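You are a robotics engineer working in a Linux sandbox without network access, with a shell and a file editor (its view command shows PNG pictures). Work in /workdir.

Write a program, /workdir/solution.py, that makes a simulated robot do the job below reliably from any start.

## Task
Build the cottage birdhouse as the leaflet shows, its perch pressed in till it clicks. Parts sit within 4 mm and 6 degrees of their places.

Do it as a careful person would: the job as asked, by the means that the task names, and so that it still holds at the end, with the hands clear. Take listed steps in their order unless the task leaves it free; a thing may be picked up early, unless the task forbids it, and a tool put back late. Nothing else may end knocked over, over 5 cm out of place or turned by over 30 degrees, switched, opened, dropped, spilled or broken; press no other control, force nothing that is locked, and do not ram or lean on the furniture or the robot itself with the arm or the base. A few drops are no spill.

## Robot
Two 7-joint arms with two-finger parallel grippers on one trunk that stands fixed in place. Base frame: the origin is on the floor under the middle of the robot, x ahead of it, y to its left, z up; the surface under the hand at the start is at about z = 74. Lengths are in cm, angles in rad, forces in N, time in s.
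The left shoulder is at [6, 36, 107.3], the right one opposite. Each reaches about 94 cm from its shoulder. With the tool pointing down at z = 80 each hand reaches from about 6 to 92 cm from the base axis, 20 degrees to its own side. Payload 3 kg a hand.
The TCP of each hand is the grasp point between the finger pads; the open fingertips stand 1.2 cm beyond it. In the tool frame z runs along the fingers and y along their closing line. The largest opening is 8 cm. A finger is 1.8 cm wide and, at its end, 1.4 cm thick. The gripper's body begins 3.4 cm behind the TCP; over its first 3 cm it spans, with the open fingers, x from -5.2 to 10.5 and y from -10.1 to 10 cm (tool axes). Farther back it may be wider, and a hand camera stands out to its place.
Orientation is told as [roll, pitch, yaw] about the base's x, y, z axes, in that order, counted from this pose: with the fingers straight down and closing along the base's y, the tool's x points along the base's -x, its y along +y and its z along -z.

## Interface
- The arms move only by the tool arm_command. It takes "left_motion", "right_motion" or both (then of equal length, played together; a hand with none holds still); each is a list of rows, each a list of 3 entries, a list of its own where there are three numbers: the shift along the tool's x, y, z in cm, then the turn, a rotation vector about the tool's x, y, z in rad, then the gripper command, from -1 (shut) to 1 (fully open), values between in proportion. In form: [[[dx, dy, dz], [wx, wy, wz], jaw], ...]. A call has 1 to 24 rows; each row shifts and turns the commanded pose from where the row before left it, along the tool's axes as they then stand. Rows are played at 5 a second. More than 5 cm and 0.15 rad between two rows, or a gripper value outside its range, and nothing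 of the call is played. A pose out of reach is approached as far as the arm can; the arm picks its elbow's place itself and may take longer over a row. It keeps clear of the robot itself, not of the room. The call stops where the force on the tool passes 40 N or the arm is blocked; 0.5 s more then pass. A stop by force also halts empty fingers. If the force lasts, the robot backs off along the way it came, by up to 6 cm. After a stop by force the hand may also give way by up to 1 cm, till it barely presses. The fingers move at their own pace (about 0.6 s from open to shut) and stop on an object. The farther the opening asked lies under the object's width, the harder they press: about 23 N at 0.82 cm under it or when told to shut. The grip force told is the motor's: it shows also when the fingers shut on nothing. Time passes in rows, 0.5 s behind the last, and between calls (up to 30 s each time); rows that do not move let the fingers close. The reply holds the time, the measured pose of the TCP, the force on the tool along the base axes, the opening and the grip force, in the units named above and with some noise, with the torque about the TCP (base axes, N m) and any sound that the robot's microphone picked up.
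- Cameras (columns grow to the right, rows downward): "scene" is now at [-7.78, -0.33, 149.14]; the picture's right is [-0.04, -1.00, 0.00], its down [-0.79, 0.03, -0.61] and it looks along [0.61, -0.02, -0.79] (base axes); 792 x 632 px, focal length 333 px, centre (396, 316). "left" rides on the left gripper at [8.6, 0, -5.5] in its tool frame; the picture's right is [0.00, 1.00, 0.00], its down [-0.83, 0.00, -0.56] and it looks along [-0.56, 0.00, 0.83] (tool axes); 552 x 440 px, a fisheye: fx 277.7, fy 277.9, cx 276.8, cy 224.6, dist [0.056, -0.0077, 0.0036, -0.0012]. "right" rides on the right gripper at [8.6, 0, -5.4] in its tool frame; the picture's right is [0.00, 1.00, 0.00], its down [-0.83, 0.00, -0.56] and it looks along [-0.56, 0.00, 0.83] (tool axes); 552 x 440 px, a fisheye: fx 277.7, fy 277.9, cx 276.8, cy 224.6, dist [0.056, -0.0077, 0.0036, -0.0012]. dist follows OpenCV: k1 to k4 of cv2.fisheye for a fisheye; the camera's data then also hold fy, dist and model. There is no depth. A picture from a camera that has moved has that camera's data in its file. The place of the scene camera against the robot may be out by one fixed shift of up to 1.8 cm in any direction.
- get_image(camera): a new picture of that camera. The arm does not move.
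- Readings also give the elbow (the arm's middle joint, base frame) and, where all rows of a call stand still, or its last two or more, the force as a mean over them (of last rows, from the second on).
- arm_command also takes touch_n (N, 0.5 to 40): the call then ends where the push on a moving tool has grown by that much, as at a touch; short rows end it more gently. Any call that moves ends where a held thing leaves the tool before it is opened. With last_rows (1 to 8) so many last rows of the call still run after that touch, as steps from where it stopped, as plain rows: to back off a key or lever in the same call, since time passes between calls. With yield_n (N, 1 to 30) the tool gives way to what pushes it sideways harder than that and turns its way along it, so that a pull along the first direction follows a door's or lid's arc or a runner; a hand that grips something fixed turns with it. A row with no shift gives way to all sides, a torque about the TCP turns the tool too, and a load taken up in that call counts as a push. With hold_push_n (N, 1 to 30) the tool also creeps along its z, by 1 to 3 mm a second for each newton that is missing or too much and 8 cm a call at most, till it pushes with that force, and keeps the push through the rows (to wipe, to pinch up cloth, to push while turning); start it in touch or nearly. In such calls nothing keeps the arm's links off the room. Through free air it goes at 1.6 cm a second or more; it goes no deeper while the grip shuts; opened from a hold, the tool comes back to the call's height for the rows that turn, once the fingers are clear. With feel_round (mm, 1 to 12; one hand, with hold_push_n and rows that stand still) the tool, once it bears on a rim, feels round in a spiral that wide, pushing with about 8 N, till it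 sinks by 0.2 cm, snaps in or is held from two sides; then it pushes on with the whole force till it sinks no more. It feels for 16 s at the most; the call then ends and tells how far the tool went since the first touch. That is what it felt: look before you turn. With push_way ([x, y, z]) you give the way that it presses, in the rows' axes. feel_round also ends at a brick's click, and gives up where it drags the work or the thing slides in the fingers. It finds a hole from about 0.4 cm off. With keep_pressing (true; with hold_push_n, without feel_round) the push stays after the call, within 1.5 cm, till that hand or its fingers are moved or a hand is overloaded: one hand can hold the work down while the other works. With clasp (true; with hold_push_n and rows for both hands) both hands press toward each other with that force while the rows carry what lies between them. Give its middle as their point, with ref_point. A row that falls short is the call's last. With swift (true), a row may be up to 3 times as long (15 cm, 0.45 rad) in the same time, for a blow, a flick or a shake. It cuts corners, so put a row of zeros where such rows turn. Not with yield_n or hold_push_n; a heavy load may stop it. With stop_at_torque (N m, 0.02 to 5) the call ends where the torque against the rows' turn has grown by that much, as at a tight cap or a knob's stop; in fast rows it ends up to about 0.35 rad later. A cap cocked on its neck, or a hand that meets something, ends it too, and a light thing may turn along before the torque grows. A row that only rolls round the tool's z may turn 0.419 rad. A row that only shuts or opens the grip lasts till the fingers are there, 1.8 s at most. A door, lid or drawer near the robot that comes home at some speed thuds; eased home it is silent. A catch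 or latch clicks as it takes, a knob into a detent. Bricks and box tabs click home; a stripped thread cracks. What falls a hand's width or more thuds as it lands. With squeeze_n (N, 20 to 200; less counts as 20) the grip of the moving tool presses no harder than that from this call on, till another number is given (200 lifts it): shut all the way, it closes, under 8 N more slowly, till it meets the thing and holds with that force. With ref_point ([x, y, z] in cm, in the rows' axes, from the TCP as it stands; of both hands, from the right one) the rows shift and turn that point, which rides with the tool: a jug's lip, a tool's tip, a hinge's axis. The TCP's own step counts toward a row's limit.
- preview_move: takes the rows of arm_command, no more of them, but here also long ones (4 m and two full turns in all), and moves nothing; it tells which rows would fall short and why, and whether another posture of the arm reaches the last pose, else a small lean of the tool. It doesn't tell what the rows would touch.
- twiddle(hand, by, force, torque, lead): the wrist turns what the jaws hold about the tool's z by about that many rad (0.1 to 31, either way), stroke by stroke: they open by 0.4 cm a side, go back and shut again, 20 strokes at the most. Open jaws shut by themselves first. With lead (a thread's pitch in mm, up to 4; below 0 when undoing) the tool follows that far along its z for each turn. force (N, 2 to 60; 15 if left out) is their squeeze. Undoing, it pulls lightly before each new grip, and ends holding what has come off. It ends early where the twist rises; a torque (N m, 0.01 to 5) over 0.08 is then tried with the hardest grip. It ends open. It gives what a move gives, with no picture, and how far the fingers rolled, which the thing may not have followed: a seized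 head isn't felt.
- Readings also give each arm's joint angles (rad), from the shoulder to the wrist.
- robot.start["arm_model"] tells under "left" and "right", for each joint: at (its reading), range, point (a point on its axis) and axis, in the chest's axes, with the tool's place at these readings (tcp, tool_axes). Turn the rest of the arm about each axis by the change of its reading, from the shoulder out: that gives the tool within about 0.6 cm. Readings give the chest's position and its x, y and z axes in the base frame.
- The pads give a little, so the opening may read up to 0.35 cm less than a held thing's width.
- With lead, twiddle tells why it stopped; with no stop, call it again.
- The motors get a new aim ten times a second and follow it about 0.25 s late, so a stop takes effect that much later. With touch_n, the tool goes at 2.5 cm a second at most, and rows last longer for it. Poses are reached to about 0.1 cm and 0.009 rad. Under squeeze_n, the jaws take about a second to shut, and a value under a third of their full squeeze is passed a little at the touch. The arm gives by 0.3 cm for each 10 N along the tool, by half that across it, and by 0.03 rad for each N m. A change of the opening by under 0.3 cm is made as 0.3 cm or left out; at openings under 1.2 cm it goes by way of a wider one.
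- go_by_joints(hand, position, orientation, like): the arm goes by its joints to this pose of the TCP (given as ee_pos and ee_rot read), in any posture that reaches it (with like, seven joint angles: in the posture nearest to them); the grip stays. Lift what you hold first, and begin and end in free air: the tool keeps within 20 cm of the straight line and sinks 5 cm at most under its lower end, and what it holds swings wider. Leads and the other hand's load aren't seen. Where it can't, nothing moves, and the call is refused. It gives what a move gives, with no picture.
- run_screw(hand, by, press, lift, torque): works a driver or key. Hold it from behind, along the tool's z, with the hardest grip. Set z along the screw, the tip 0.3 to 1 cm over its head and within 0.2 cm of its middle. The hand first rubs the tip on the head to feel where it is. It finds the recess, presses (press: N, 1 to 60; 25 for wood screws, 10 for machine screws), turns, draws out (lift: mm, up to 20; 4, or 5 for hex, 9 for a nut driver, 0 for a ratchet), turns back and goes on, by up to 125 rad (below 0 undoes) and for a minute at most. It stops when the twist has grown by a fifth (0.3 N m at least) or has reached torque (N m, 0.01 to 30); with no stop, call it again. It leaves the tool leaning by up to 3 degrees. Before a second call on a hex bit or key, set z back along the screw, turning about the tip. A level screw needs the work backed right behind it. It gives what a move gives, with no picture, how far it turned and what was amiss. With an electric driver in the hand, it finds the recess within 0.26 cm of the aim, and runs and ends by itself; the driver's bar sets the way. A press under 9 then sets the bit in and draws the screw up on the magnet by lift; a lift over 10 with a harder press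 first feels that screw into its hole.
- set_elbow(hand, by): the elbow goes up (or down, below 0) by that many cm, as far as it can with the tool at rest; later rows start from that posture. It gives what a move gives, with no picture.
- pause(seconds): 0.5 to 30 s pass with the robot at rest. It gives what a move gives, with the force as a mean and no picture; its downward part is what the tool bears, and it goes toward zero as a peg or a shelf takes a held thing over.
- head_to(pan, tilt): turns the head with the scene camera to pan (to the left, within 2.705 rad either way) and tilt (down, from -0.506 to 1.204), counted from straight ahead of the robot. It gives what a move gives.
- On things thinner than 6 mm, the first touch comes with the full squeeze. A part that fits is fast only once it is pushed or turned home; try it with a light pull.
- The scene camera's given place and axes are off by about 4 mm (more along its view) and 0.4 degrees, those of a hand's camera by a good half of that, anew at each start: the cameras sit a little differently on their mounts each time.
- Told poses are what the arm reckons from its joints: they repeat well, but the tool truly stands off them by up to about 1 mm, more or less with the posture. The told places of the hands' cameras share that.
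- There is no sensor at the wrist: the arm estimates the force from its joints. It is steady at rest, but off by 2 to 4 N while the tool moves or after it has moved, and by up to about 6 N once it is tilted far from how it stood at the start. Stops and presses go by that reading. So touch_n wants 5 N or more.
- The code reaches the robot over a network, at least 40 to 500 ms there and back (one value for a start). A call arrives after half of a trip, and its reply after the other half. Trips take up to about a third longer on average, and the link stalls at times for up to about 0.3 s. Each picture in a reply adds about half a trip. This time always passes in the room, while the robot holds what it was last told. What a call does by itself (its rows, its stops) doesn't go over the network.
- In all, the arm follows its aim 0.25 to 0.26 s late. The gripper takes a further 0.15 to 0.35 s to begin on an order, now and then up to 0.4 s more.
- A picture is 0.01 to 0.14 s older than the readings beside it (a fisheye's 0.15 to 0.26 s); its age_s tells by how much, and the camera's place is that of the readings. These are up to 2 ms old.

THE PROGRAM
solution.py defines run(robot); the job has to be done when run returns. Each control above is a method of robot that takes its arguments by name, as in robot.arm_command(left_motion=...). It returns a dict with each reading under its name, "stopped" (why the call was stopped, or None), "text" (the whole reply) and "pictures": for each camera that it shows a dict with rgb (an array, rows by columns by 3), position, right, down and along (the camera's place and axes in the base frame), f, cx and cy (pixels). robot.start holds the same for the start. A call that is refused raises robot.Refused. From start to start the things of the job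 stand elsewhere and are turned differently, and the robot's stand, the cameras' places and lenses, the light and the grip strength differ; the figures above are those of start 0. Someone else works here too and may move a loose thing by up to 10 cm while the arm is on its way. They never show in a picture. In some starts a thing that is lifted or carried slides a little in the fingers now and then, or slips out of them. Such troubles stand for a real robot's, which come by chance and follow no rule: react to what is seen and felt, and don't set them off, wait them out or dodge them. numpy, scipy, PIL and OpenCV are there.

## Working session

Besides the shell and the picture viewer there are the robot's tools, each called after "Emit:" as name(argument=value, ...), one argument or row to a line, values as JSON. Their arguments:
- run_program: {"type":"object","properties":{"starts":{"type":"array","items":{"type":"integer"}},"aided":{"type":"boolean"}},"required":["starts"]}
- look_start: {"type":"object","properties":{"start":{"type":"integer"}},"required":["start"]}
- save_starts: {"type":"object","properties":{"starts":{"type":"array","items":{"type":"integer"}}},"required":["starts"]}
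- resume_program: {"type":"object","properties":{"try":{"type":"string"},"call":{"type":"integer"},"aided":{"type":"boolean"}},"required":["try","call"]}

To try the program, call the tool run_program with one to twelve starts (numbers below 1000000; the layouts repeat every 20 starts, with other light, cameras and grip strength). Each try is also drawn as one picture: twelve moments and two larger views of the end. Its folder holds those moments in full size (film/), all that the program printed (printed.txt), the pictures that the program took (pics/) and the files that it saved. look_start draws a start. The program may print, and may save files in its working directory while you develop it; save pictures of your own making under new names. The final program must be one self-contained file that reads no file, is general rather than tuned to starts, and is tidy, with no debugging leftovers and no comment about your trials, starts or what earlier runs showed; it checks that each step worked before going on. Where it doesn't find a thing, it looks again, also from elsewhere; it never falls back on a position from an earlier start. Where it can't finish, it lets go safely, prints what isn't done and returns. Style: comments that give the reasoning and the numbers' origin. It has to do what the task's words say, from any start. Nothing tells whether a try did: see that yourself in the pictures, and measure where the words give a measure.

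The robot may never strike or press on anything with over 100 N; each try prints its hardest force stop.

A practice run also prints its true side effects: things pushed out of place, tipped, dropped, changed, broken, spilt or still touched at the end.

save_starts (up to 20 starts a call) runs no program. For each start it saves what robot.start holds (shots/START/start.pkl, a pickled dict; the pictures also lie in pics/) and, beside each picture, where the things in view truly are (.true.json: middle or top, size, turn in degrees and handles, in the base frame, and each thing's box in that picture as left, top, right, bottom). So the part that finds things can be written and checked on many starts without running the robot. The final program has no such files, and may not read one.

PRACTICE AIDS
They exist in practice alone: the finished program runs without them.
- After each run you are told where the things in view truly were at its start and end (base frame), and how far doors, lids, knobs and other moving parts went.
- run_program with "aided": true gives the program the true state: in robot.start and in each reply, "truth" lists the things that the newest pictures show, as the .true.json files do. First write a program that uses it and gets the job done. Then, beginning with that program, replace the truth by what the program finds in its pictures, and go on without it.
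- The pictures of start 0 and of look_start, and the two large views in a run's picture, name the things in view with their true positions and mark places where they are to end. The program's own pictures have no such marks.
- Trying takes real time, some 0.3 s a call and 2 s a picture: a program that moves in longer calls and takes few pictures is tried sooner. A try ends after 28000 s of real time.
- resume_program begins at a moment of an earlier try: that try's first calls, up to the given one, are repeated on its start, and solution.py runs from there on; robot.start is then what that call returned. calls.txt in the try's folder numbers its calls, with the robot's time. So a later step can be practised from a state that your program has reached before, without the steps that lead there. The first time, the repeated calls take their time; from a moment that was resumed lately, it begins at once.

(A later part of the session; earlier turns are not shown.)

```bash
cd /workdir && cat src/50_arm.py
```

```text
# ----------------------------------------------------------------------------------------------------------- arms

CAMERA = shift(8.565, 0, -5.445) @ turn(Y, -34.23 * DEG) @ turn(Z, 90 * DEG)   # a hand's camera, in the tool's frame


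def heading(T):
    """The yaw of a tool pose in the sense of tool_at, read from its closing line."""
    return np.arctan2(-T[0, 1], T[1, 1])


class Chain:
    """An arm's joints. For each small step the robot changes them as little as it can, so its posture can be foreseen."""

    # Balls that cover wrist and forearm: how far out along the sixth axis, how far back along the fifth, and radius.
    BALLS = np.array([(0, 0, 5.8), (8, 0, 5.5), (7.5, 9, 4.5), (5, 17, 5), (0, 22, 6.5), (0, 30, 6.5), (0, 38, 7)])

    def __init__(self, model, chest, sign):
        self.at, self.range, self.sign = np.array(model['at']), np.array(model['range']), sign
        points, axes = carry(chest, model['point']), unit(np.array(model['axis'])) @ chest[:3, :3].T
        self.shoulder = points[0]
        self.lines = np.stack([np.column_stack([points, np.ones(7)]), np.column_stack([axes, np.zeros(7)])], axis=-1)
        self.twists = np.zeros((7, 4, 4))
        self.twists[:, :3, :3], self.twists[:, :3, 3] = np.cross(np.eye(3), axes[:, None]), np.cross(points, axes)
        self.tool = chest @ frame(model['tcp'], model['tool_axes'])

    def forward(self, q):
        """The tool's pose, a point on each joint's axis, and that axis."""
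        angle = (q - self.at)[:, None, None]
        turns = np.eye(4) + np.sin(angle) * self.twists + (1 - np.cos(angle)) * self.twists @ self.twists
        frames = np.array(list(itertools.accumulate(turns, np.matmul)))
        lines = frames @ self.lines
        return frames[-1] @ self.tool, lines[:, :3, 0], lines[:, :3, 1]

    def balls(self, q):
        _, points, axes = self.forward(q)
        return points[4] + self.sign * self.BALLS[:, :2] @ [-axes[5], axes[4]]   # one arm mirrors the other

    def slack(self, q):
        """How far the joints are from their stops. With the elbow under 0.65 rad the arm is within 3 mm of stretched."""
        return min((q - self.range[:, 0]).min(), (self.range[:, 1] - q).min(), q[3] - 0.65)

    def strain(self, q):
        """Near a stop, or with the wrist stretched straight, the arm follows its aim less well. This is a price for it."""
        return 12 * max(0.3 - self.slack(q), 0.4 - abs(q[5]), 0)

    def follow(self, q, poses):
        """The joint angles at each of the poses, which lie close together, or None if the arm can't go through them."""
        track = []
        for T in poses:
            for _ in range(10):              # Newton's steps; near a singular posture it takes several short ones
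                U, points, axes = self.forward(q)
                J = np.hstack([np.cross(axes, U[:3, 3] - points) / 100, axes])
                R = T[:3, :3] @ U[:3, :3].T
                error = np.concatenate([(T - U)[:3, 3] / 100, (R - R.T)[[2, 0, 1], [1, 2, 0]] / 2])
                change = J @ np.linalg.solve(J.T @ J + 1e-6 * np.eye(6), error)
                size = np.abs(change).max()
                q = q + change / max(size / 0.2, 1)
                if size < 0.05:
                    break
            if size >= 0.05 or self.slack(q) < -0.15:
                return None
            track.append(q)
        return track


def blend(A, B, share, winding=0):
    """The pose at that share of the way from A to B. The heading changes for itself, so that a level thing stays
    level; it goes the short way round, or with `winding` the long one."""
    a, b = heading(A), heading(B)
    swing = wrap(b - a)
    first = turn(Z, -a) @ A
    T = turn(Z, a + share * (swing - winding * np.copysign(2 * np.pi, swing))) @ first
    T = T @ turn(rotvec(inv(first) @ turn(Z, -b) @ B), share)
    T[:3, 3] = A[:3, 3] + share * (B[:3, 3] - A[:3, 3])
    return T


def extent(A, B):
    """The length of the way from A to B, and how far it turns at the most."""
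    a, b = heading(A), heading(B)
    return apart(A, B)[0], abs(wrap(b - a)) + apart(turn(Z, -a) @ A, turn(Z, -b) @ B)[1]


def stations(path, length=5.0, angle=0.25):
    """Poses along a path, after its first one, that much apart at the most."""
    counts = [1 + int(max(np.divide(extent(A, B), (length, angle)))) for A, B in zip(path, path[1:])]
    return [blend(A, B, k / n) for A, B, n in zip(path, path[1:], counts) for k in range(1, n + 1)]


# A way from one pose to another: its corners, (pose, joint angles) all along the part where it crosses over things, the
# joint angles at its end, and the strain on the joints.
Arch = collections.namedtuple('Arch', 'path crossing joints strain')


class Arm:
    """One arm with its hand. `aim` mirrors the commanded pose, from which the robot counts each row."""

    def __init__(self, robot, side):
        self.robot, self.side, self.reply = robot, side, robot.start
        self.sign = 1 if side == 'left' else -1
        self.aim, self.jaw = self.pose, 1.0
        self.mount = np.eye(4)               # correction of the camera's told place, found on the base
        self.load, self.width = None, 0.0    # the thing that it holds, and the opening that this leaves
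        self.calibrated, self.settled = False, True
        chest = frame(robot.start['chest position'], robot.start['chest axes'])
        self.chain, self.postures = Chain(robot.start['arm_model'][side], chest, self.sign), {}
        # It waits off to its side, where its camera overlooks half the table and the scene camera sees past it.
        self.lookout = tool_at((47, 46 * self.sign, 110), -15 * DEG * self.sign, 22 * DEG)
        # The postures in which it may set out from there: the elbow straight up, or swung in or out by 30 to 50 degrees.
        seeds = [np.array([1.3 * side, -swing, -1.2 * side, 2.1, -0.6 * side * swing, 1.6, 0.6 * side * swing])
                 for side, swing in ((0, 0), (-1, 0.45), (1, 0.5), (-1, 0.75), (1, 0.8))]
        self.homes = [self.chain.follow(q, stations([self.chain.forward(q)[0], self.lookout]))[-1] for q in seeds]

    def reading(self, name):
        return np.array(self.reply[f'{self.side}_{name}'], float)

    @property
    def pose(self):
        T = shift(*self.reading('ee_pos'))
        T[:3, :3] = Rotation.from_euler('xyz', self.reading('ee_rot')).as_matrix() @ DOWN[:3, :3]
        return T

    @property
    def opening(self):
        return round(float(self.reading('grip_width')), 1)

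    @property
    def joints(self):
        return self.reading('joint angles')

    def lifted(self, T, height):
        """T, raised to `height` as far as the arm reaches. By its model, the wrist's middle lies 20.7 behind the TCP
        and 8.8 aside, and gets 72 from the shoulder."""
        for rise in np.arange(height - T[2, 3], 0, -1.0):
            wrist = carry(raised(T, rise), (0, 0, -20.7)) - self.chain.shoulder
            if np.linalg.norm(wrist - 8.8 * unit(wrist - T[:3, 2] * (wrist @ T[:3, 2]))) < 71:
                return raised(T, rise)
        return T

    def arch(self, q, start, goal, height):
        """The way up from `start`, across at `height` and down to `goal`, or None. It turns the short way round,
        unless the last joint gets near its stop and the long way is better."""
        A, B, best = self.lifted(start, height), self.lifted(goal, height), None
        for winding in (0, 1):
            if winding and (best and best.strain < 1.2 or abs(wrap(heading(B) - heading(A))) < 60 * DEG):
                break
            M = self.lifted(blend(A, B, 0.5, winding), height)
            path = [A, B] if max(apart(M, blend(A, B, 0.5))) < 0.5 else [A, M, B]
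            up, across, down = stations([start, A]), stations(path), stations([B, goal])
            track = self.chain.follow(q, up + across + down)
            if track:
                strain = max(12 * (0.3 - min(map(self.chain.slack, track[len(up):]))), self.chain.strain(track[-1]))
                if best is None or strain < best.strain - 0.6:
                    best = Arch(path, list(zip(across, track[len(up):])), track[-1], strain)
        return best

    def posture(self, T, home=0):
        """The joint angles in which the arm would come down to T from its lookout, or None if it would be cramped."""
        key = T.round(2).tobytes(), home
        if key not in self.postures:
            arch = self.arch(self.homes[home], self.lookout, T, T[2, 3] + 8)
            self.postures[key] = arch.joints if arch and arch.strain < 3 else None
        return self.postures[key]

    def rows(self, poses):
        """One row for each pose, and the commanded pose after them."""
        rows, aim = [], self.aim
        for T in poses:
            d = inv(aim) @ T
            d = np.r_[d[:3, 3].round(2), rotvec(d).round(4)]       # the robot takes shifts in steps of 0.01 cm
            rows.append([d[:3].tolist(), d[3:].tolist(), self.jaw])
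            aim = aim @ step(d)
        return {f'{self.side}_motion': rows}, aim

    def go_home(self, home):
        """Goes by its joints to the lookout, and into one of its postures there."""
        angles = Rotation.from_matrix(self.lookout[:3, :3] @ DOWN[:3, :3]).as_euler('xyz')
        self.reply = self.robot.go_by_joints(hand=self.side, position=self.lookout[:3, 3].tolist(),
                                             orientation=angles.tolist(), like=self.homes[home].tolist())
        self.aim, self.settled = self.pose if self.reply['stopped'] else self.lookout, False

    def play(self, poses, **options):
        """Sends one row for each pose. Returns why the call was stopped, or None."""
        rows, aim = self.rows(poses)
        self.reply = self.robot.arm_command(**rows, **options)
        self.aim, self.settled = self.pose if self.reply['stopped'] else aim, False
        if self.load and ('left the tool' in (self.reply['stopped'] or '') or self.opening < self.width - 0.45):
            thing, self.load = self.load, None
            thing.put(thing.pose)
            raise Dropped(thing, self)
        return self.reply['stopped']

    def glide(self, T, speed, **options):
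        """Goes straight to T at `speed` cm a row at most, easing in and out. Returns why it was stopped, or None."""
        start, (distance, angle) = self.aim, extent(self.aim, T)
        rows = max(distance / speed, angle / (0.032 * max(speed, 1)))
        calls = max(1, int(np.ceil(rows / 19)))
        n = int(np.ceil(rows / calls))
        pace = np.array([0.3, 0.7] + [1.0] * (n - 2) + [0.6, 0.3, 0.1] if n >= 2 else [0.5, 0.5])
        for call in range(calls):
            stopped = self.play([blend(start, T, s) for s in (call + np.cumsum(pace) / pace.sum()) / calls], **options)
            if stopped:
                return stopped
        return None

    def go(self, T, speed=4.0, slack=0.5, **options):
        """A move that has to arrive within `slack`."""
        for _ in range(2):
            stopped = self.glide(T, speed, **options) if max(apart(self.aim, T)) > 0.005 else None
            distance, angle = apart(self.pose, T)
            if distance > 0.5 or angle > 0.05:
                self.aim = self.pose
            if stopped or distance < slack and angle < slack / 10:
                break
        if stopped or distance > slack or angle > slack / 10:
            raise Trouble(f'the {self.side} hand fell {distance:.1f} cm and {angle:.2f} rad short: {stopped}')

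    def settle(self, T):
        """A fine move. The arm leaves out turns under 0.009 rad, so the last row is made a larger one."""
        self.glide(T @ turn(Z, 0.035), 1.0)
        self.play([T, T])

    def feel(self, way, length, speed, force):
        """Moves along `way` till it has gone `length` or meets `force`. Returns how much is left of that length."""
        goal = self.pose[:3, 3] + length * way
        self.glide(shift(*(length * way)) @ self.aim, speed, touch_n=force)
        return (goal - self.pose[:3, 3]) @ way

    def feel_round(self, way, force):
        """Lets the robot push along `way` and feel for a hole in a spiral, 4 mm wide."""
        self.play([self.aim] * 3, hold_push_n=force, feel_round=4, push_way=(way @ self.aim[:3, :3]).round(3).tolist())
        self.aim = self.pose

    def heard(self, *sounds):
        return any(line.startswith('heard') and sound in line for line in self.reply['text'].split('\n') for sound in sounds)

    def set_jaws(self, opening):
        """Sets the opening, in cm, for the rows to come; 0 shuts the jaws with their full force."""
        self.jaw = float(np.clip(opening / 4 - 1, -1, 1))

    def grip(self, opening):
        self.set_jaws(opening)
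        self.play([self.aim] * 4)            # the jaws take up to 0.75 s to begin and 0.6 s to travel

    def look(self):
        if not self.settled:                 # the picture is up to 0.26 s old, so the arm has to have rested that long
            self.reply = self.robot.pause(seconds=0.5)
            self.settled = True
        view = View(self.robot.get_image(camera=self.side)['pictures'][self.side])
        # The camera's axes are told more finely than the tool's, but its place may be 2 mm off the arm's reckoning.
        view.arm, view.tool = self, view.pose @ inv(CAMERA)
        view.tool[:3, 3] = self.pose[:3, 3]
        view.pose = view.tool @ CAMERA @ self.mount
        view.screens = [(fingers(self.opening), view.tool), (PALM, view.tool)]
        return view

    def eye_on(self, point, distance, yaw, lean):
        """The tool pose from which the camera has `point` in the middle of its picture."""
        T = tool_at((0, 0, 0), yaw, lean)
        return shift(*(point - carry(T @ CAMERA, (0, 0, distance)))) @ T
```

```bash
cd /workdir && cat src/60_bench.py
```

```text
# ----------------------------------------------------------------------------------------- knowing where things are

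# How far a thing may be from where it is thought to be: a shift and a turn along the axes of what carries it.
LYING = (0.3, 0.3, 0.03, 0.002, 0.002, 0.03)           # on the table, it can only slide and turn
SLID = (0.3, 0.03, 0.3, 0.008, 0.04, 0.008)            # between the pads, likewise
HELD = (0.05, 0.03, 0.03, 0.008, 0.005, 0.008)         # if it has not slid, it sits much as it was gripped
SEATED = (0.05, 0.05, 0.03, 0.003, 0.003, 0.04)         # in its seat, it has only the joint's play
RACKED = (0.06, 0.04, 0.02, 0.025, 0.005, 0.008)       # the racks' slots let a part lean
KNOWN = (1e-4,) * 6


class Bench:
    """The two arms, and what is known of the things on the table."""

    def __init__(self, robot):
        self.robot, self.things = robot, []
        self.left, self.right = self.arms = Arm(robot, 'left'), Arm(robot, 'right')
        self.base = self.table = None
        self.head_shift = np.zeros(3)        # correction of the scene camera's told place

    def every(self, shape):
        return [thing for thing in self.things if thing.shape is shape]

    def partner(self, arm):
        return self.left if arm is self.right else self.right

    def riders(self, holder):
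        return [thing for thing in self.things if thing.holder is holder]

    def overview(self):
        view = View(self.robot.get_image(camera='scene')['pictures']['scene'])
        view.pose = shift(*self.head_shift) @ view.pose
        view.screens = [(shape, arm.pose) for arm in self.arms for shape in (HAND, fingers(arm.opening))]
        return view

    def seek(self, shape, views, known=()):
        """The pose of such a thing in the views, or None. What the `known` things hide is left out."""
        for view in views:
            view.search = view.search or Search(view, self.table)
            view.search.reopen([(thing.shape, thing.pose) for thing in known])
        return find(shape, [view.search for view in views])

    def lookouts(self):
        """Sets of views of the table: first from the side, then with each hand farther in and out."""
        for arm in self.arms:
            self.park(arm)
        yield [self.overview(), self.left.look(), self.right.look()]
        for arm, x, y in ((self.right, 48, -12), (self.right, 66, -30), (self.left, 52, 15), (self.right, 44, -55)):
            self.travel(arm, tool_at((x, y, 107), 0, 25 * DEG))
            view = arm.look()
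            self.park(arm)
            yield [view]

    def survey(self):
        """Finds everything on the table. Large things go first, so that their colours can't pass for small ones."""
        missing = [shape for shape in (BASE, ROOF, WALL_RACK, POST_RACK, FENCE_RACK, LEAFLET, CAKE, FINCH, PLUG, PERCH)
                   if not self.every(shape)]
        for views in self.lookouts():
            if self.table is None:
                self.set_head_right(*views)
            for shape in list(missing):
                pose = self.seek(shape, views, self.things)
                if pose is not None:
                    missing.remove(shape)
                    thing = Thing(shape, pose)
                    self.things += [thing] + [Thing(part, T, thing) for part, T in shape.stock]
            if not set(missing) - {LEAFLET}:
                self.base = self.every(BASE)[0]
                return
        raise Trouble('not found: ' + ', '.join(shape.name for shape in missing))

    def set_head_right(self, scene, *hands):
        """The scene camera may be 2 cm off its told place. The base, as the hands see it, shows by how much."""
        pose = self.seek(BASE, hands)
        if pose is not None:
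            x, support = align([(scene, BASE, [])], lambda x: [inv(shift(*x) @ scene.pose) @ pose], [1, 1, 1],
                               (10, 8, 5, 3, 2))
            if support[0] > 0.3:
                self.head_shift, scene.pose = x, shift(*x) @ scene.pose
        self.table = Search(scene).table()

    def measure(self, view, spreads, reaches=(6, 4, 2, 2)):
        """Fits things to a view; `spreads` maps each to how far off it may be. What rides on a thing goes with it.
        Returns for each the share of its edges that the picture bears out, and its new pose in its holder."""
        things = list(spreads)
        frames = [np.eye(4) if thing.holder in self.arms else
                  shift(*carry(thing.local, (0, 0, 0) if thing.holder else thing.shape.middle)) for thing in things]

        def local(thing, x):
            if thing not in spreads:
                return thing.local
            k = things.index(thing)
            return frames[k] @ step(x[6 * k:6 * k + 6]) @ inv(frames[k]) @ thing.local

        def pose(thing, x):
            if thing.holder in self.arms:
                return (view.tool if thing.holder is view.arm else thing.holder.pose) @ local(thing, x)
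            return local(thing, x) if thing.holder is None else pose(thing.holder, x) @ local(thing, x)

        eye, still = view.pose[:3, 3], np.zeros(6 * len(things))
        subjects = [(view, thing.shape, view.screens + [
            (other.shape, pose(other, still)) for other in self.things if other is not thing and
            np.linalg.norm(other.middle - eye) - other.shape.radius < np.linalg.norm(thing.middle - eye) +
            thing.shape.radius]) for thing in things]
        x, support = align(subjects, lambda x: [inv(view.pose) @ pose(thing, x) for thing in things],
                           np.concatenate(list(spreads.values())), reaches)
        list(spreads.values())[0] is SLID or dbg('fit', getattr(view, 'n', ''), *[f'| {t.name} {s:.2f} ' + ' '.join('%.2f' % v for v in x[6 * k:6 * k + 3]) + ' r ' + ' '.join('%d' % (1e3 * v) for v in x[6 * k + 3:6 * k + 6]) for k, (t, s) in enumerate(zip(things, support)) if spreads[t] is not KNOWN and (k < 2 or len(things) < 5 or s < .6)])  #dbg
        return {thing: (support[k], local(thing, x)) for k, thing in enumerate(things)}

    def locate(self, view, thing):
        """Measures a thing that lies on the table, first as one with what stands in it, then each part for itself.
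        Returns those of them that the picture shows."""
        riders, before = self.riders(thing), thing.local
        for rider in riders:
            rider.local = rider.seat
        tries = []
        for T in [np.eye(4)] + thing.shape.mistakes:
            thing.local = levelled(thing.shape, before @ T)
            tries.append(self.measure(view, {thing: LYING, **dict.fromkeys(riders, KNOWN)}, (12, 8, 5, 3, 2)))
        fits = max(tries, key=lambda fits: fits[thing][0])
        thing.local = fits[thing][1]
        if riders:
            play = SEATED if thing is self.base else RACKED
            fits = self.measure(view, {thing: LYING, **dict.fromkeys(riders, play)}, (10, 6, 3, 2, 2))
        if max(support for support, _ in fits.values()) < 0.5:
            thing.local = before
            return []
        seen = [other for other in fits if other is thing or fits[other][0] > 0.4]
        for other in seen:
            other.local = fits[other][1]
        return seen

    def relocate(self, arm, thing):
        """Measures a thing, and its rack if it has one. If it isn't where it was, it is sought, also from elsewhere.
        Tells whether it was found at the first look."""
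        view = arm.look()
        seen = self.locate(view, thing.holder or thing)
        if thing in seen:
            return True
        lost = thing if seen else thing.holder or thing
        others = [other for other in self.things if lost not in (other, other.holder)]
        for views in itertools.chain([[view]], self.lookouts()):
            pose = self.seek(lost.shape, views, others)
            if pose is not None:
                lost.put(pose)
                return False
        raise Trouble(f'the {lost.name} is not to be found')

    def calibrate(self, arm):
        """Finds the true place of a hand's camera from views of the base that it takes from all sides."""
        views, middle = [], self.base.pose[:3, 3].copy()
        for yaw, lean, distance in ((0, 10, 36), (0, 25, 22), (60, 15, 22), (120, 15, 22), (170, 0, 28), (-60, 15, 22),
                                    (-90, -10, 28), (0, 0, 23)):
            for extra in (0, 5, 10):
                T = arm.eye_on(middle, distance + extra, -arm.sign * yaw * DEG, lean * DEG)
                if arm.posture(T) is not None and min(self.room(arm, T), self.arm_room(arm, arm.posture(T))) > 2.5:
                    self.travel(arm, T)
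                    views.append(arm.look())
                    break
        if len(views) < 3 or not self.locate(views[0], self.base):
            raise Trouble(f'the {arm.side} camera gets no good views of the base')
        pose = levelled(BASE, self.base.pose)
        x, support = align([(view, BASE, view.screens + [(t.shape, t.pose) for t in self.things if t is not self.base])
                            for view in views],
                           lambda x: [inv(view.pose @ step(x[6:])) @ pose @ step(x[:6]) for view in views],
                           (0.5, 0.5, 0.1, 0.002, 0.002, 0.03) + (0.3,) * 3 + (0.006,) * 3, (12, 8, 5, 3, 2, 2))
        dbg('calib', arm.side, x.round(3), support.round(2))  #dbg
        if np.median(support) < 0.6:
            raise Trouble(f'the views of the {arm.side} camera do not agree')
        self.base.local, arm.mount = pose @ step(x[:6]), arm.mount @ step(x[6:])
        arm.calibrated = True
        self.park(arm)

    # ----------------------------------------------------------------------------------------------- moving about

    def obstacles(self, arm, spared=()):
        return [(t.shape, t.pose) for t in self.things if t not in spared and arm not in (t.holder, t.carrier)] + [
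            (HAND, self.partner(arm).aim)]

    def headroom(self, points):
        """How far points are from the table's top and from the porch's wall, which is 18 to 20 cm to its right."""
        return np.minimum(points[:, 2] - TABLE, points[:, 1] - (-70 if self.table is None else self.table[0, 1] - 16))

    def room(self, arm, tool, opening=None, spared=(), limit=3.0):
        """The least gap between the hand at `tool`, with what it holds, and all but the `spared` things."""
        bodies = [(HAND, tool), (fingers(arm.opening if opening is None else opening), tool)]
        if arm.load:
            bodies += [(t.shape, tool @ inv(arm.pose) @ t.pose) for t in [arm.load] + self.riders(arm.load)]
        return min(self.headroom(carry(tool, HAND.corners)).min(),
                   *(gap(*body, *other, limit) for other in self.obstacles(arm, spared) for body in bodies))

    def arm_room(self, arm, joints, limit=3.0):
        """The same for wrist and forearm at these joint angles."""
        balls, radii, other = arm.chain.balls(joints), Chain.BALLS[:, 2], self.partner(arm)
        gaps = [(cdist(carry(pose, shape.skin), balls) - radii).min() for shape, pose in self.obstacles(arm)
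                if (cdist([carry(pose, shape.middle)], balls) - radii).min() < shape.radius + limit]
        return min(limit, (self.headroom(balls) - radii).min(), *gaps,
                   (cdist(other.chain.balls(other.joints), balls) - radii - radii[:, None]).min())

    def way(self, arm, joints, start, goal, opening=None):
        """The lowest arch that clears everything by 2 cm, or a higher one if that spares the joints; else None."""
        best = None
        # Between a high and a low pose the way slopes, down to 8 cm over the low one. The arm reaches farther there.
        low, high = sorted([start[2, 3], goal[2, 3]])
        for height in np.arange(min(high, low + 8), 124, 2.0):
            arch = arm.arch(joints, start, goal, height)
            if arch and (best is None or arch.strain < best.strain - 0.6) and self.room(arm, arch.path[0], opening) > 2 \
                    and all(self.room(arm, T, opening) > 2 and self.arm_room(arm, q) > 1.5 for T, q in arch.crossing):
                best = arch
                if best.strain < 2:
                    break
        return best

    def follow(self, arm, arch, goal, opening=None):
        arm.go(arch.path[0], slack=1.5)
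        if opening is not None:
            arm.set_jaws(opening)
        for T in arch.path[1:]:
            arm.go(T, slack=1.5)
        arm.go(goal)
        dbg('joints', (arm.joints - arch.joints).round(2), round(arch.strain, 2)) if np.abs(arm.joints - arch.joints).max() > .25 else 0  #dbg

    def travel(self, arm, goal, opening=None):
        """Goes up, across and down to `goal`; if need be by way of the lookout, where it can change its posture."""
        arch = self.way(arm, arm.joints, arm.aim, goal, opening)
        if (arch is None or arch.strain > 3.6) and not (arm.load and arm.load is self.base):
            ways = [self.way(arm, q, arm.lookout, goal, opening) for q in arm.homes]
            strains = [way.strain if way else np.inf for way in ways]
            if min(strains) < (arch.strain - 1 if arch else np.inf):
                dbg('detour', arch and arch.strain, strains)  #dbg
                self.park(arm, int(np.argmin(strains)))
                arch = self.way(arm, arm.joints, arm.aim, goal, opening)
        if arch is None:
            raise Trouble(f'there is no clear way for the {arm.side} hand')
        self.follow(arm, arch, goal, opening)

    def park(self, arm, home=0):
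        """Takes a hand to its lookout. Turning to and fro lets the elbow wander, so that is set right there, too."""
        if max(apart(arm.aim, arm.lookout)) > 0.2:
            arch = self.way(arm, arm.joints, arm.aim, arm.lookout)
            try:
                if arch:
                    self.follow(arm, arch, arm.lookout)
            except Dropped:
                raise
            except Trouble:
                arch = None
            if arch is None:                 # no straight way leads out of this posture, but one by the joints does
                arm.glide(arm.lifted(arm.aim, 112), 2.0, touch_n=10)
        if max(apart(arm.aim, arm.lookout)) > 0.2 or np.abs(arm.joints - arm.homes[home]).max() > 0.2:
            arm.go_home(home)
```

```bash
cd /workdir && cat src/70_hands.py
```

```text
# ------------------------------------------------------------------------------------------------- handling things

# Where a part does not go in at the measured place, it is tried beside it, by about the joint's play and then twice that.
NUDGES = [(0, 0), (0, 0)] + [(r * x, r * y) for r in (0.08, 0.16) for x, y in ((0, 1), (0, -1), (1, 0), (-1, 0))]
# A way to bring a thing somewhere: its cost, the posture to set out in, the grasp, and the tool's two poses.
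Plan = collections.namedtuple('Plan', 'cost home grasp pick place')


def from_above(shape, pose, grasp):
    """The tool poses for a grasp of a shape at `pose`, as far as they lean by less than 70 degrees."""
    return [tool for tool in (pose @ T @ grasp.tool for T in shape.turns) if tool[2, 2] < -0.34]


class Hands(Bench):
    """Picking things up, laying them down and putting them into their seats."""

    def __init__(self, robot):
        super().__init__(robot)
        self.failures = []                   # tool poses that did not work out; others are tried before them

    def options(self, arm, thing, pose, grasp, way=Z):
        """Yields (cost, tool pose) for each clear way to have the hand on a thing at `pose`, coming from `way`."""
        spared = (thing, thing.holder, self.base)
        for tool in sorted(from_above(thing.shape, pose, grasp), key=lambda T: abs(heading(T))):
            room = min(self.room(arm, shift(*(k * way)) @ tool, grasp.opening, spared, 1.5) for k in (0, 2.5, 7))
            costs = []
            for home in range(len(arm.homes)) if room > 0.25 else ():
                q = arm.posture(tool, home)
                if q is not None and self.arm_room(arm, q) > 1:
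                    costs.append(np.sum((q - arm.homes[home]) ** 2) / 4 + (home > 0) + arm.chain.strain(q))
                    if arm.chain.strain(q) < 1:
                        break
            if costs:
                failures = sum(np.less(apart(tool, T), (2.0, 0.3)).all() for T in self.failures)
                yield min(costs) + 3 * (1.5 - room + failures), tool

    def plan(self, arm, thing, targets, grasps, way=Z):
        """The best way to bring a thing to one of the targets, or None."""
        pairs, plans = [], []
        for grasp in grasps:
            picks = list(itertools.islice(self.options(arm, thing, thing.pose, grasp), 5))
            places = [option for target in targets if picks
                      for option in itertools.islice(self.options(arm, thing, target, grasp, way), 5)]
            pairs += [(grasp.cost + a + b, grasp, pick, place) for a, pick in picks for b, place in places]
        for cost, grasp, pick, place in sorted(pairs, key=lambda pair: pair[0])[:12]:
            for home in range(len(arm.homes)):
                q = arm.posture(pick, home)
                if q is None or any(plan.cost <= cost + 0.3 * home for plan in plans):
                    continue
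                arch = arm.arch(q, pick, place, max(pick[2, 3], place[2, 3]) + 8)
                if self.arm_room(arm, q) > 1:                      # without a direct way it can go by its lookout
                    strain = arch.strain if arch and self.arm_room(arm, arch.joints) > 1 else 6
                    plans.append(Plan(cost + 0.3 * home + max(strain, arm.chain.strain(q)), home, grasp, pick, place))
        return min(plans, key=lambda plan: plan.cost, default=None)

    def seize(self, arm, thing, targets, grasps, way=Z):
        """Takes hold of a thing. Its `goal` is then the pose, of the targets and their equals, that the grip is meant for."""
        if not arm.calibrated:
            self.calibrate(arm)
        for _ in range(5):
            plan = self.plan(arm, thing, targets, grasps, way)
            if plan is None:
                raise OutOfReach(f'there is no way to take the {thing.name}')
            _, home, grasp, pick, place = plan
            dbg('plan', thing.name, arm.side, round(plan.cost, 1), home, pick[:3, 3], round(heading(pick) / DEG), round(heading(place) / DEG))  #dbg
            self.park(arm, home)
            grip, expected = inv(thing.pose) @ pick, thing.pose
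            self.failures.append(pick)
            self.travel(arm, raised(pick, 7), grasp.opening)
            # Only a thing that was seen just now, from straight above, and found where it should be, is reached for.
            if self.relocate(arm, thing) and np.less(apart(thing.pose, expected), (1.0, 0.15)).all():
                break
            self.failures.pop()
        else:
            raise Trouble(f'the {thing.name} does not stay put')
        # A part that leans in its rack is gripped as if it stood straight; the pads then straighten it.
        pick = upright(thing.pose, thing.holder.pose @ thing.seat if thing.holder else levelled(thing.shape, thing.pose)) @ grip
        arm.settle(raised(pick, 5))
        arm.go(pick, 0.6, touch_n=8)
        arm.grip(0)
        dbg('width', thing.name, arm.reading('grip_width'), arm.reading('force'), arm.reading('grip_force'))  #dbg
        if not -0.45 < arm.opening - grasp.width < 0.25:
            arm.grip(grasp.opening)
            raise Trouble(f'the jaws missed the {thing.name}')
        self.failures.pop()
        thing.origin = thing.holder, thing.seat if thing.holder else thing.local
        thing.local = thing.seat = inv(grip)
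        thing.holder, thing.goal, arm.load, arm.width = arm, place @ inv(grip), thing, arm.opening

    def fetch(self, arm, thing, targets, grasps, way=Z):
        self.seize(arm, thing, targets, grasps, way)
        arm.go(raised(arm.aim, 2.5 if thing.origin[0] else 1.0), 0.6)      # out of the rack, or just off the table

    def release(self, arm, holder, way=Z, length=6.0):
        """Opens by 5 mm a side, which disturbs no neighbour, and draws back."""
        if arm.load:
            arm.load.put(arm.load.pose, holder)
            arm.load = None
        arm.grip(arm.width + 1.0)
        arm.go(shift(*(length * way)) @ arm.aim, 1.5)

    def move(self, thing, targets):
        """Lays a thing down elsewhere on the table, with the nearer arm that can."""
        grasps = thing.shape.handles or thing.shape.grasps
        for arm in sorted(self.arms, key=lambda arm: -arm.sign * (thing.middle[1] - 10)):
            self.park(self.partner(arm))
            self.park(arm)
            if self.plan(arm, thing, targets, grasps):
                self.fetch(arm, thing, targets, grasps)
                self.lay_down(arm, thing.goal)
                self.relocate(arm, thing)
                return
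        raise OutOfReach(f'there is no way to move the {thing.name}')

    def lay_down(self, arm, pose, holder=None):
        """Lowers the held thing to a pose on the table, or in its rack, and lets go of it there."""
        height = 2.5 if holder else 1.0
        self.travel(arm, raised(pose, height) @ inv(arm.load.local))
        for x, y in NUDGES[1:] if holder else NUDGES[:1]:
            arm.go(raised(pose @ shift(x, y), height) @ inv(arm.load.local), 0.8)
            if arm.feel(-Z, height + 0.05, 0.2, 7) < 0.4:
                break
        self.release(arm, holder)

    def put_back(self, arm):
        holder, local = arm.load.origin
        arm.load.seat = local
        self.lay_down(arm, holder.pose @ local if holder else local, holder)

    def follow_slide(self, view, thing):
        """Notes if a held part has slid in the fingers. Its edges run close together, so that a fit may catch on the
        wrong ones; it is therefore also begun from other places, which have to fit clearly better."""
        down, fits = unit(-view.tool[2, :3] * (1, 0, 1)), []
        for slide in [0 * X, 0.35 * X, -0.35 * X] + [length * down for length in (-0.3, 0.3, 0.6, 1.0, 1.5)]:
            thing.local = shift(*slide) @ thing.seat
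            support, local = self.measure(view, {thing: SLID}, (6, 4, 2, 2) if slide.any() else (14, 9, 5, 3, 2))[thing]
            fits.append((support - 0.1 * (slide.any() + np.linalg.norm(slide)), local))
        slid, corners = max(fits, key=lambda fit: fit[0])[1], thing.shape.corners
        # One picture tells depth poorly, so small changes in the grip are not believed in full.
        if np.linalg.norm(carry(slid, corners) - carry(thing.seat, corners), axis=1).max() > 0.2:
            dbg('slid', (slid @ inv(thing.seat))[:3, 3].round(2), rotvec(slid @ inv(thing.seat))[1].round(2), np.round([f[0] for f in fits], 2))  #dbg
            thing.seat = slid
        thing.local = thing.seat

    def sight(self, arm, also=()):
        """Measures the held part and the base in one picture, so that the camera's own errors cancel."""
        view, thing = arm.look(), arm.load
        self.follow_slide(view, thing)
        self.base.local = levelled(BASE, self.base.local)
        for other in also:
            other.local = other.seat
        fits = self.measure(view, {self.base: LYING, **dict.fromkeys(also, KNOWN)}, (14, 9, 5, 3, 2))
        self.base.local = levelled(BASE, fits[self.base][1])
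        fits = self.measure(view, {thing: HELD, self.base: LYING, **dict.fromkeys(also, SEATED)}, (4, 3, 2, 2))
        if max(fits[other][0] for other in (self.base, *also)) < 0.4:
            self.relocate(arm, self.base)
            raise Trouble('the base was not where it should be')
        if fits[thing][0] < 0.25:
            raise Trouble(f'the {thing.name} does not sit in the fingers as it should')
        for other, (support, local) in fits.items():
            if support > 0.3 or other is self.base:
                other.local = local
        return view

    def line_up(self, arm, seat, tip, height, way, also=()):
        """Brings the held part's `tip` to `height` over where it enters. `seat` gives the part's aim in the room."""
        thing = arm.load
        for attempt in range(5):
            view = self.sight(arm, also=also)
            want, have = shift(*(height * way)) @ seat(), view.tool @ thing.local
            error = carry(want, tip) - carry(have, tip)
            askew = rotvec(want @ inv(have))
            dbg('line_up', error.round(3), askew.round(3))  #dbg
            across = np.linalg.norm(np.cross(error, way))
            if np.linalg.norm(askew) > 0.012 and attempt < 2:
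                arm.settle(want @ inv(thing.local))
                continue
            if across > 0.025 or abs(error @ way) > 0.1:
                arm.glide(shift(*error) @ arm.aim, 0.8)
            if across < 0.15:
                return
        raise Trouble(f'the {thing.name} will not line up')

    def insert(self, arm, seat, depth, hosts=()):
        """Puts the held part down into its seat, which is `depth` deep. `hosts` are the parts that take it, if not the
        base: the two posts for a wall, the roof for the finch."""
        thing = arm.load
        tip = (0, 0, thing.shape.corners[:, 2].min())

        def aim():
            if len(hosts) != 2:
                return hosts[0].pose @ inv(hosts[0].seat) @ seat if hosts else self.base.pose @ seat
            a, b = (carry(post.pose, (0, 0, POST_TOP)) for post in hosts)
            yaw = yaw_of(self.base.pose @ seat)
            return flat(*(a + b)[:2] / 2, self.base.pose[2, 3], yaw + wrap(np.arctan2(*(b - a)[1::-1]) - yaw, np.pi))

        self.travel(arm, raised(self.base.pose @ seat, depth + 2.5) @ inv(thing.local))
        self.sight(arm, hosts)
        arm.settle(raised(aim(), depth + 0.4) @ inv(thing.local))
        # Each push is long enough to meet the seat's floor, even if the part is 4 mm higher than it seems.
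        first = min(depth, 1.6) + 0.4
        for x, y in NUDGES:
            self.line_up(arm, lambda: aim() @ shift(x, y), tip, depth + 0.4, Z, hosts)
            left = arm.feel(-Z, first + 0.4, 0.12, 7) - 0.4
            dbg('left', round(left, 2), arm.reading('force'))  #dbg
            if left < 0.55:
                break
            arm.go(raised(arm.aim, first - left), 0.5)
        else:
            raise Trouble(f'the {thing.name} does not go in')
        if depth > first:
            left = arm.feel(-Z, depth + 0.4 - first + left - 0.7, 0.4, 8)
            left = arm.feel(-Z, 0.7 + left + 0.4, 0.12, 7) - 0.4
            dbg('left', round(left, 2), arm.reading('force'))  #dbg
            if left > 0.7:
                raise Trouble(f'the {thing.name} sticks {left:.1f} cm above its seat')
        self.release(arm, self.base)
        dbg('rel', (inv(seat) @ thing.local)[:3, 3])  #dbg

    def in_seat(self, arm, thing, seat):
        """Looks, also from farther up, whether a part that has left the hand sits in its seat."""
        before = thing.holder, thing.local, thing.seat
        thing.holder, thing.local, thing.seat = self.base, seat, seat
        for height in (0, 5):
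            arm.go(raised(arm.aim, height), 2.0, slack=1.5)
            if thing in self.locate(arm.look(), self.base):
                return True
        thing.holder, thing.local, thing.seat = before
        return False

    def search_for(self, arm, thing):
        """Finds a thing that has got away. It is first looked for where it came from, if that is right below it."""
        holder, local = thing.origin
        thing.put(levelled(thing.shape, thing.pose))
        if holder and np.linalg.norm((holder.pose @ local - thing.pose)[:2, 3]) < 2:
            thing.holder, thing.local, thing.seat = holder, local, local
        self.relocate(arm, thing)
```

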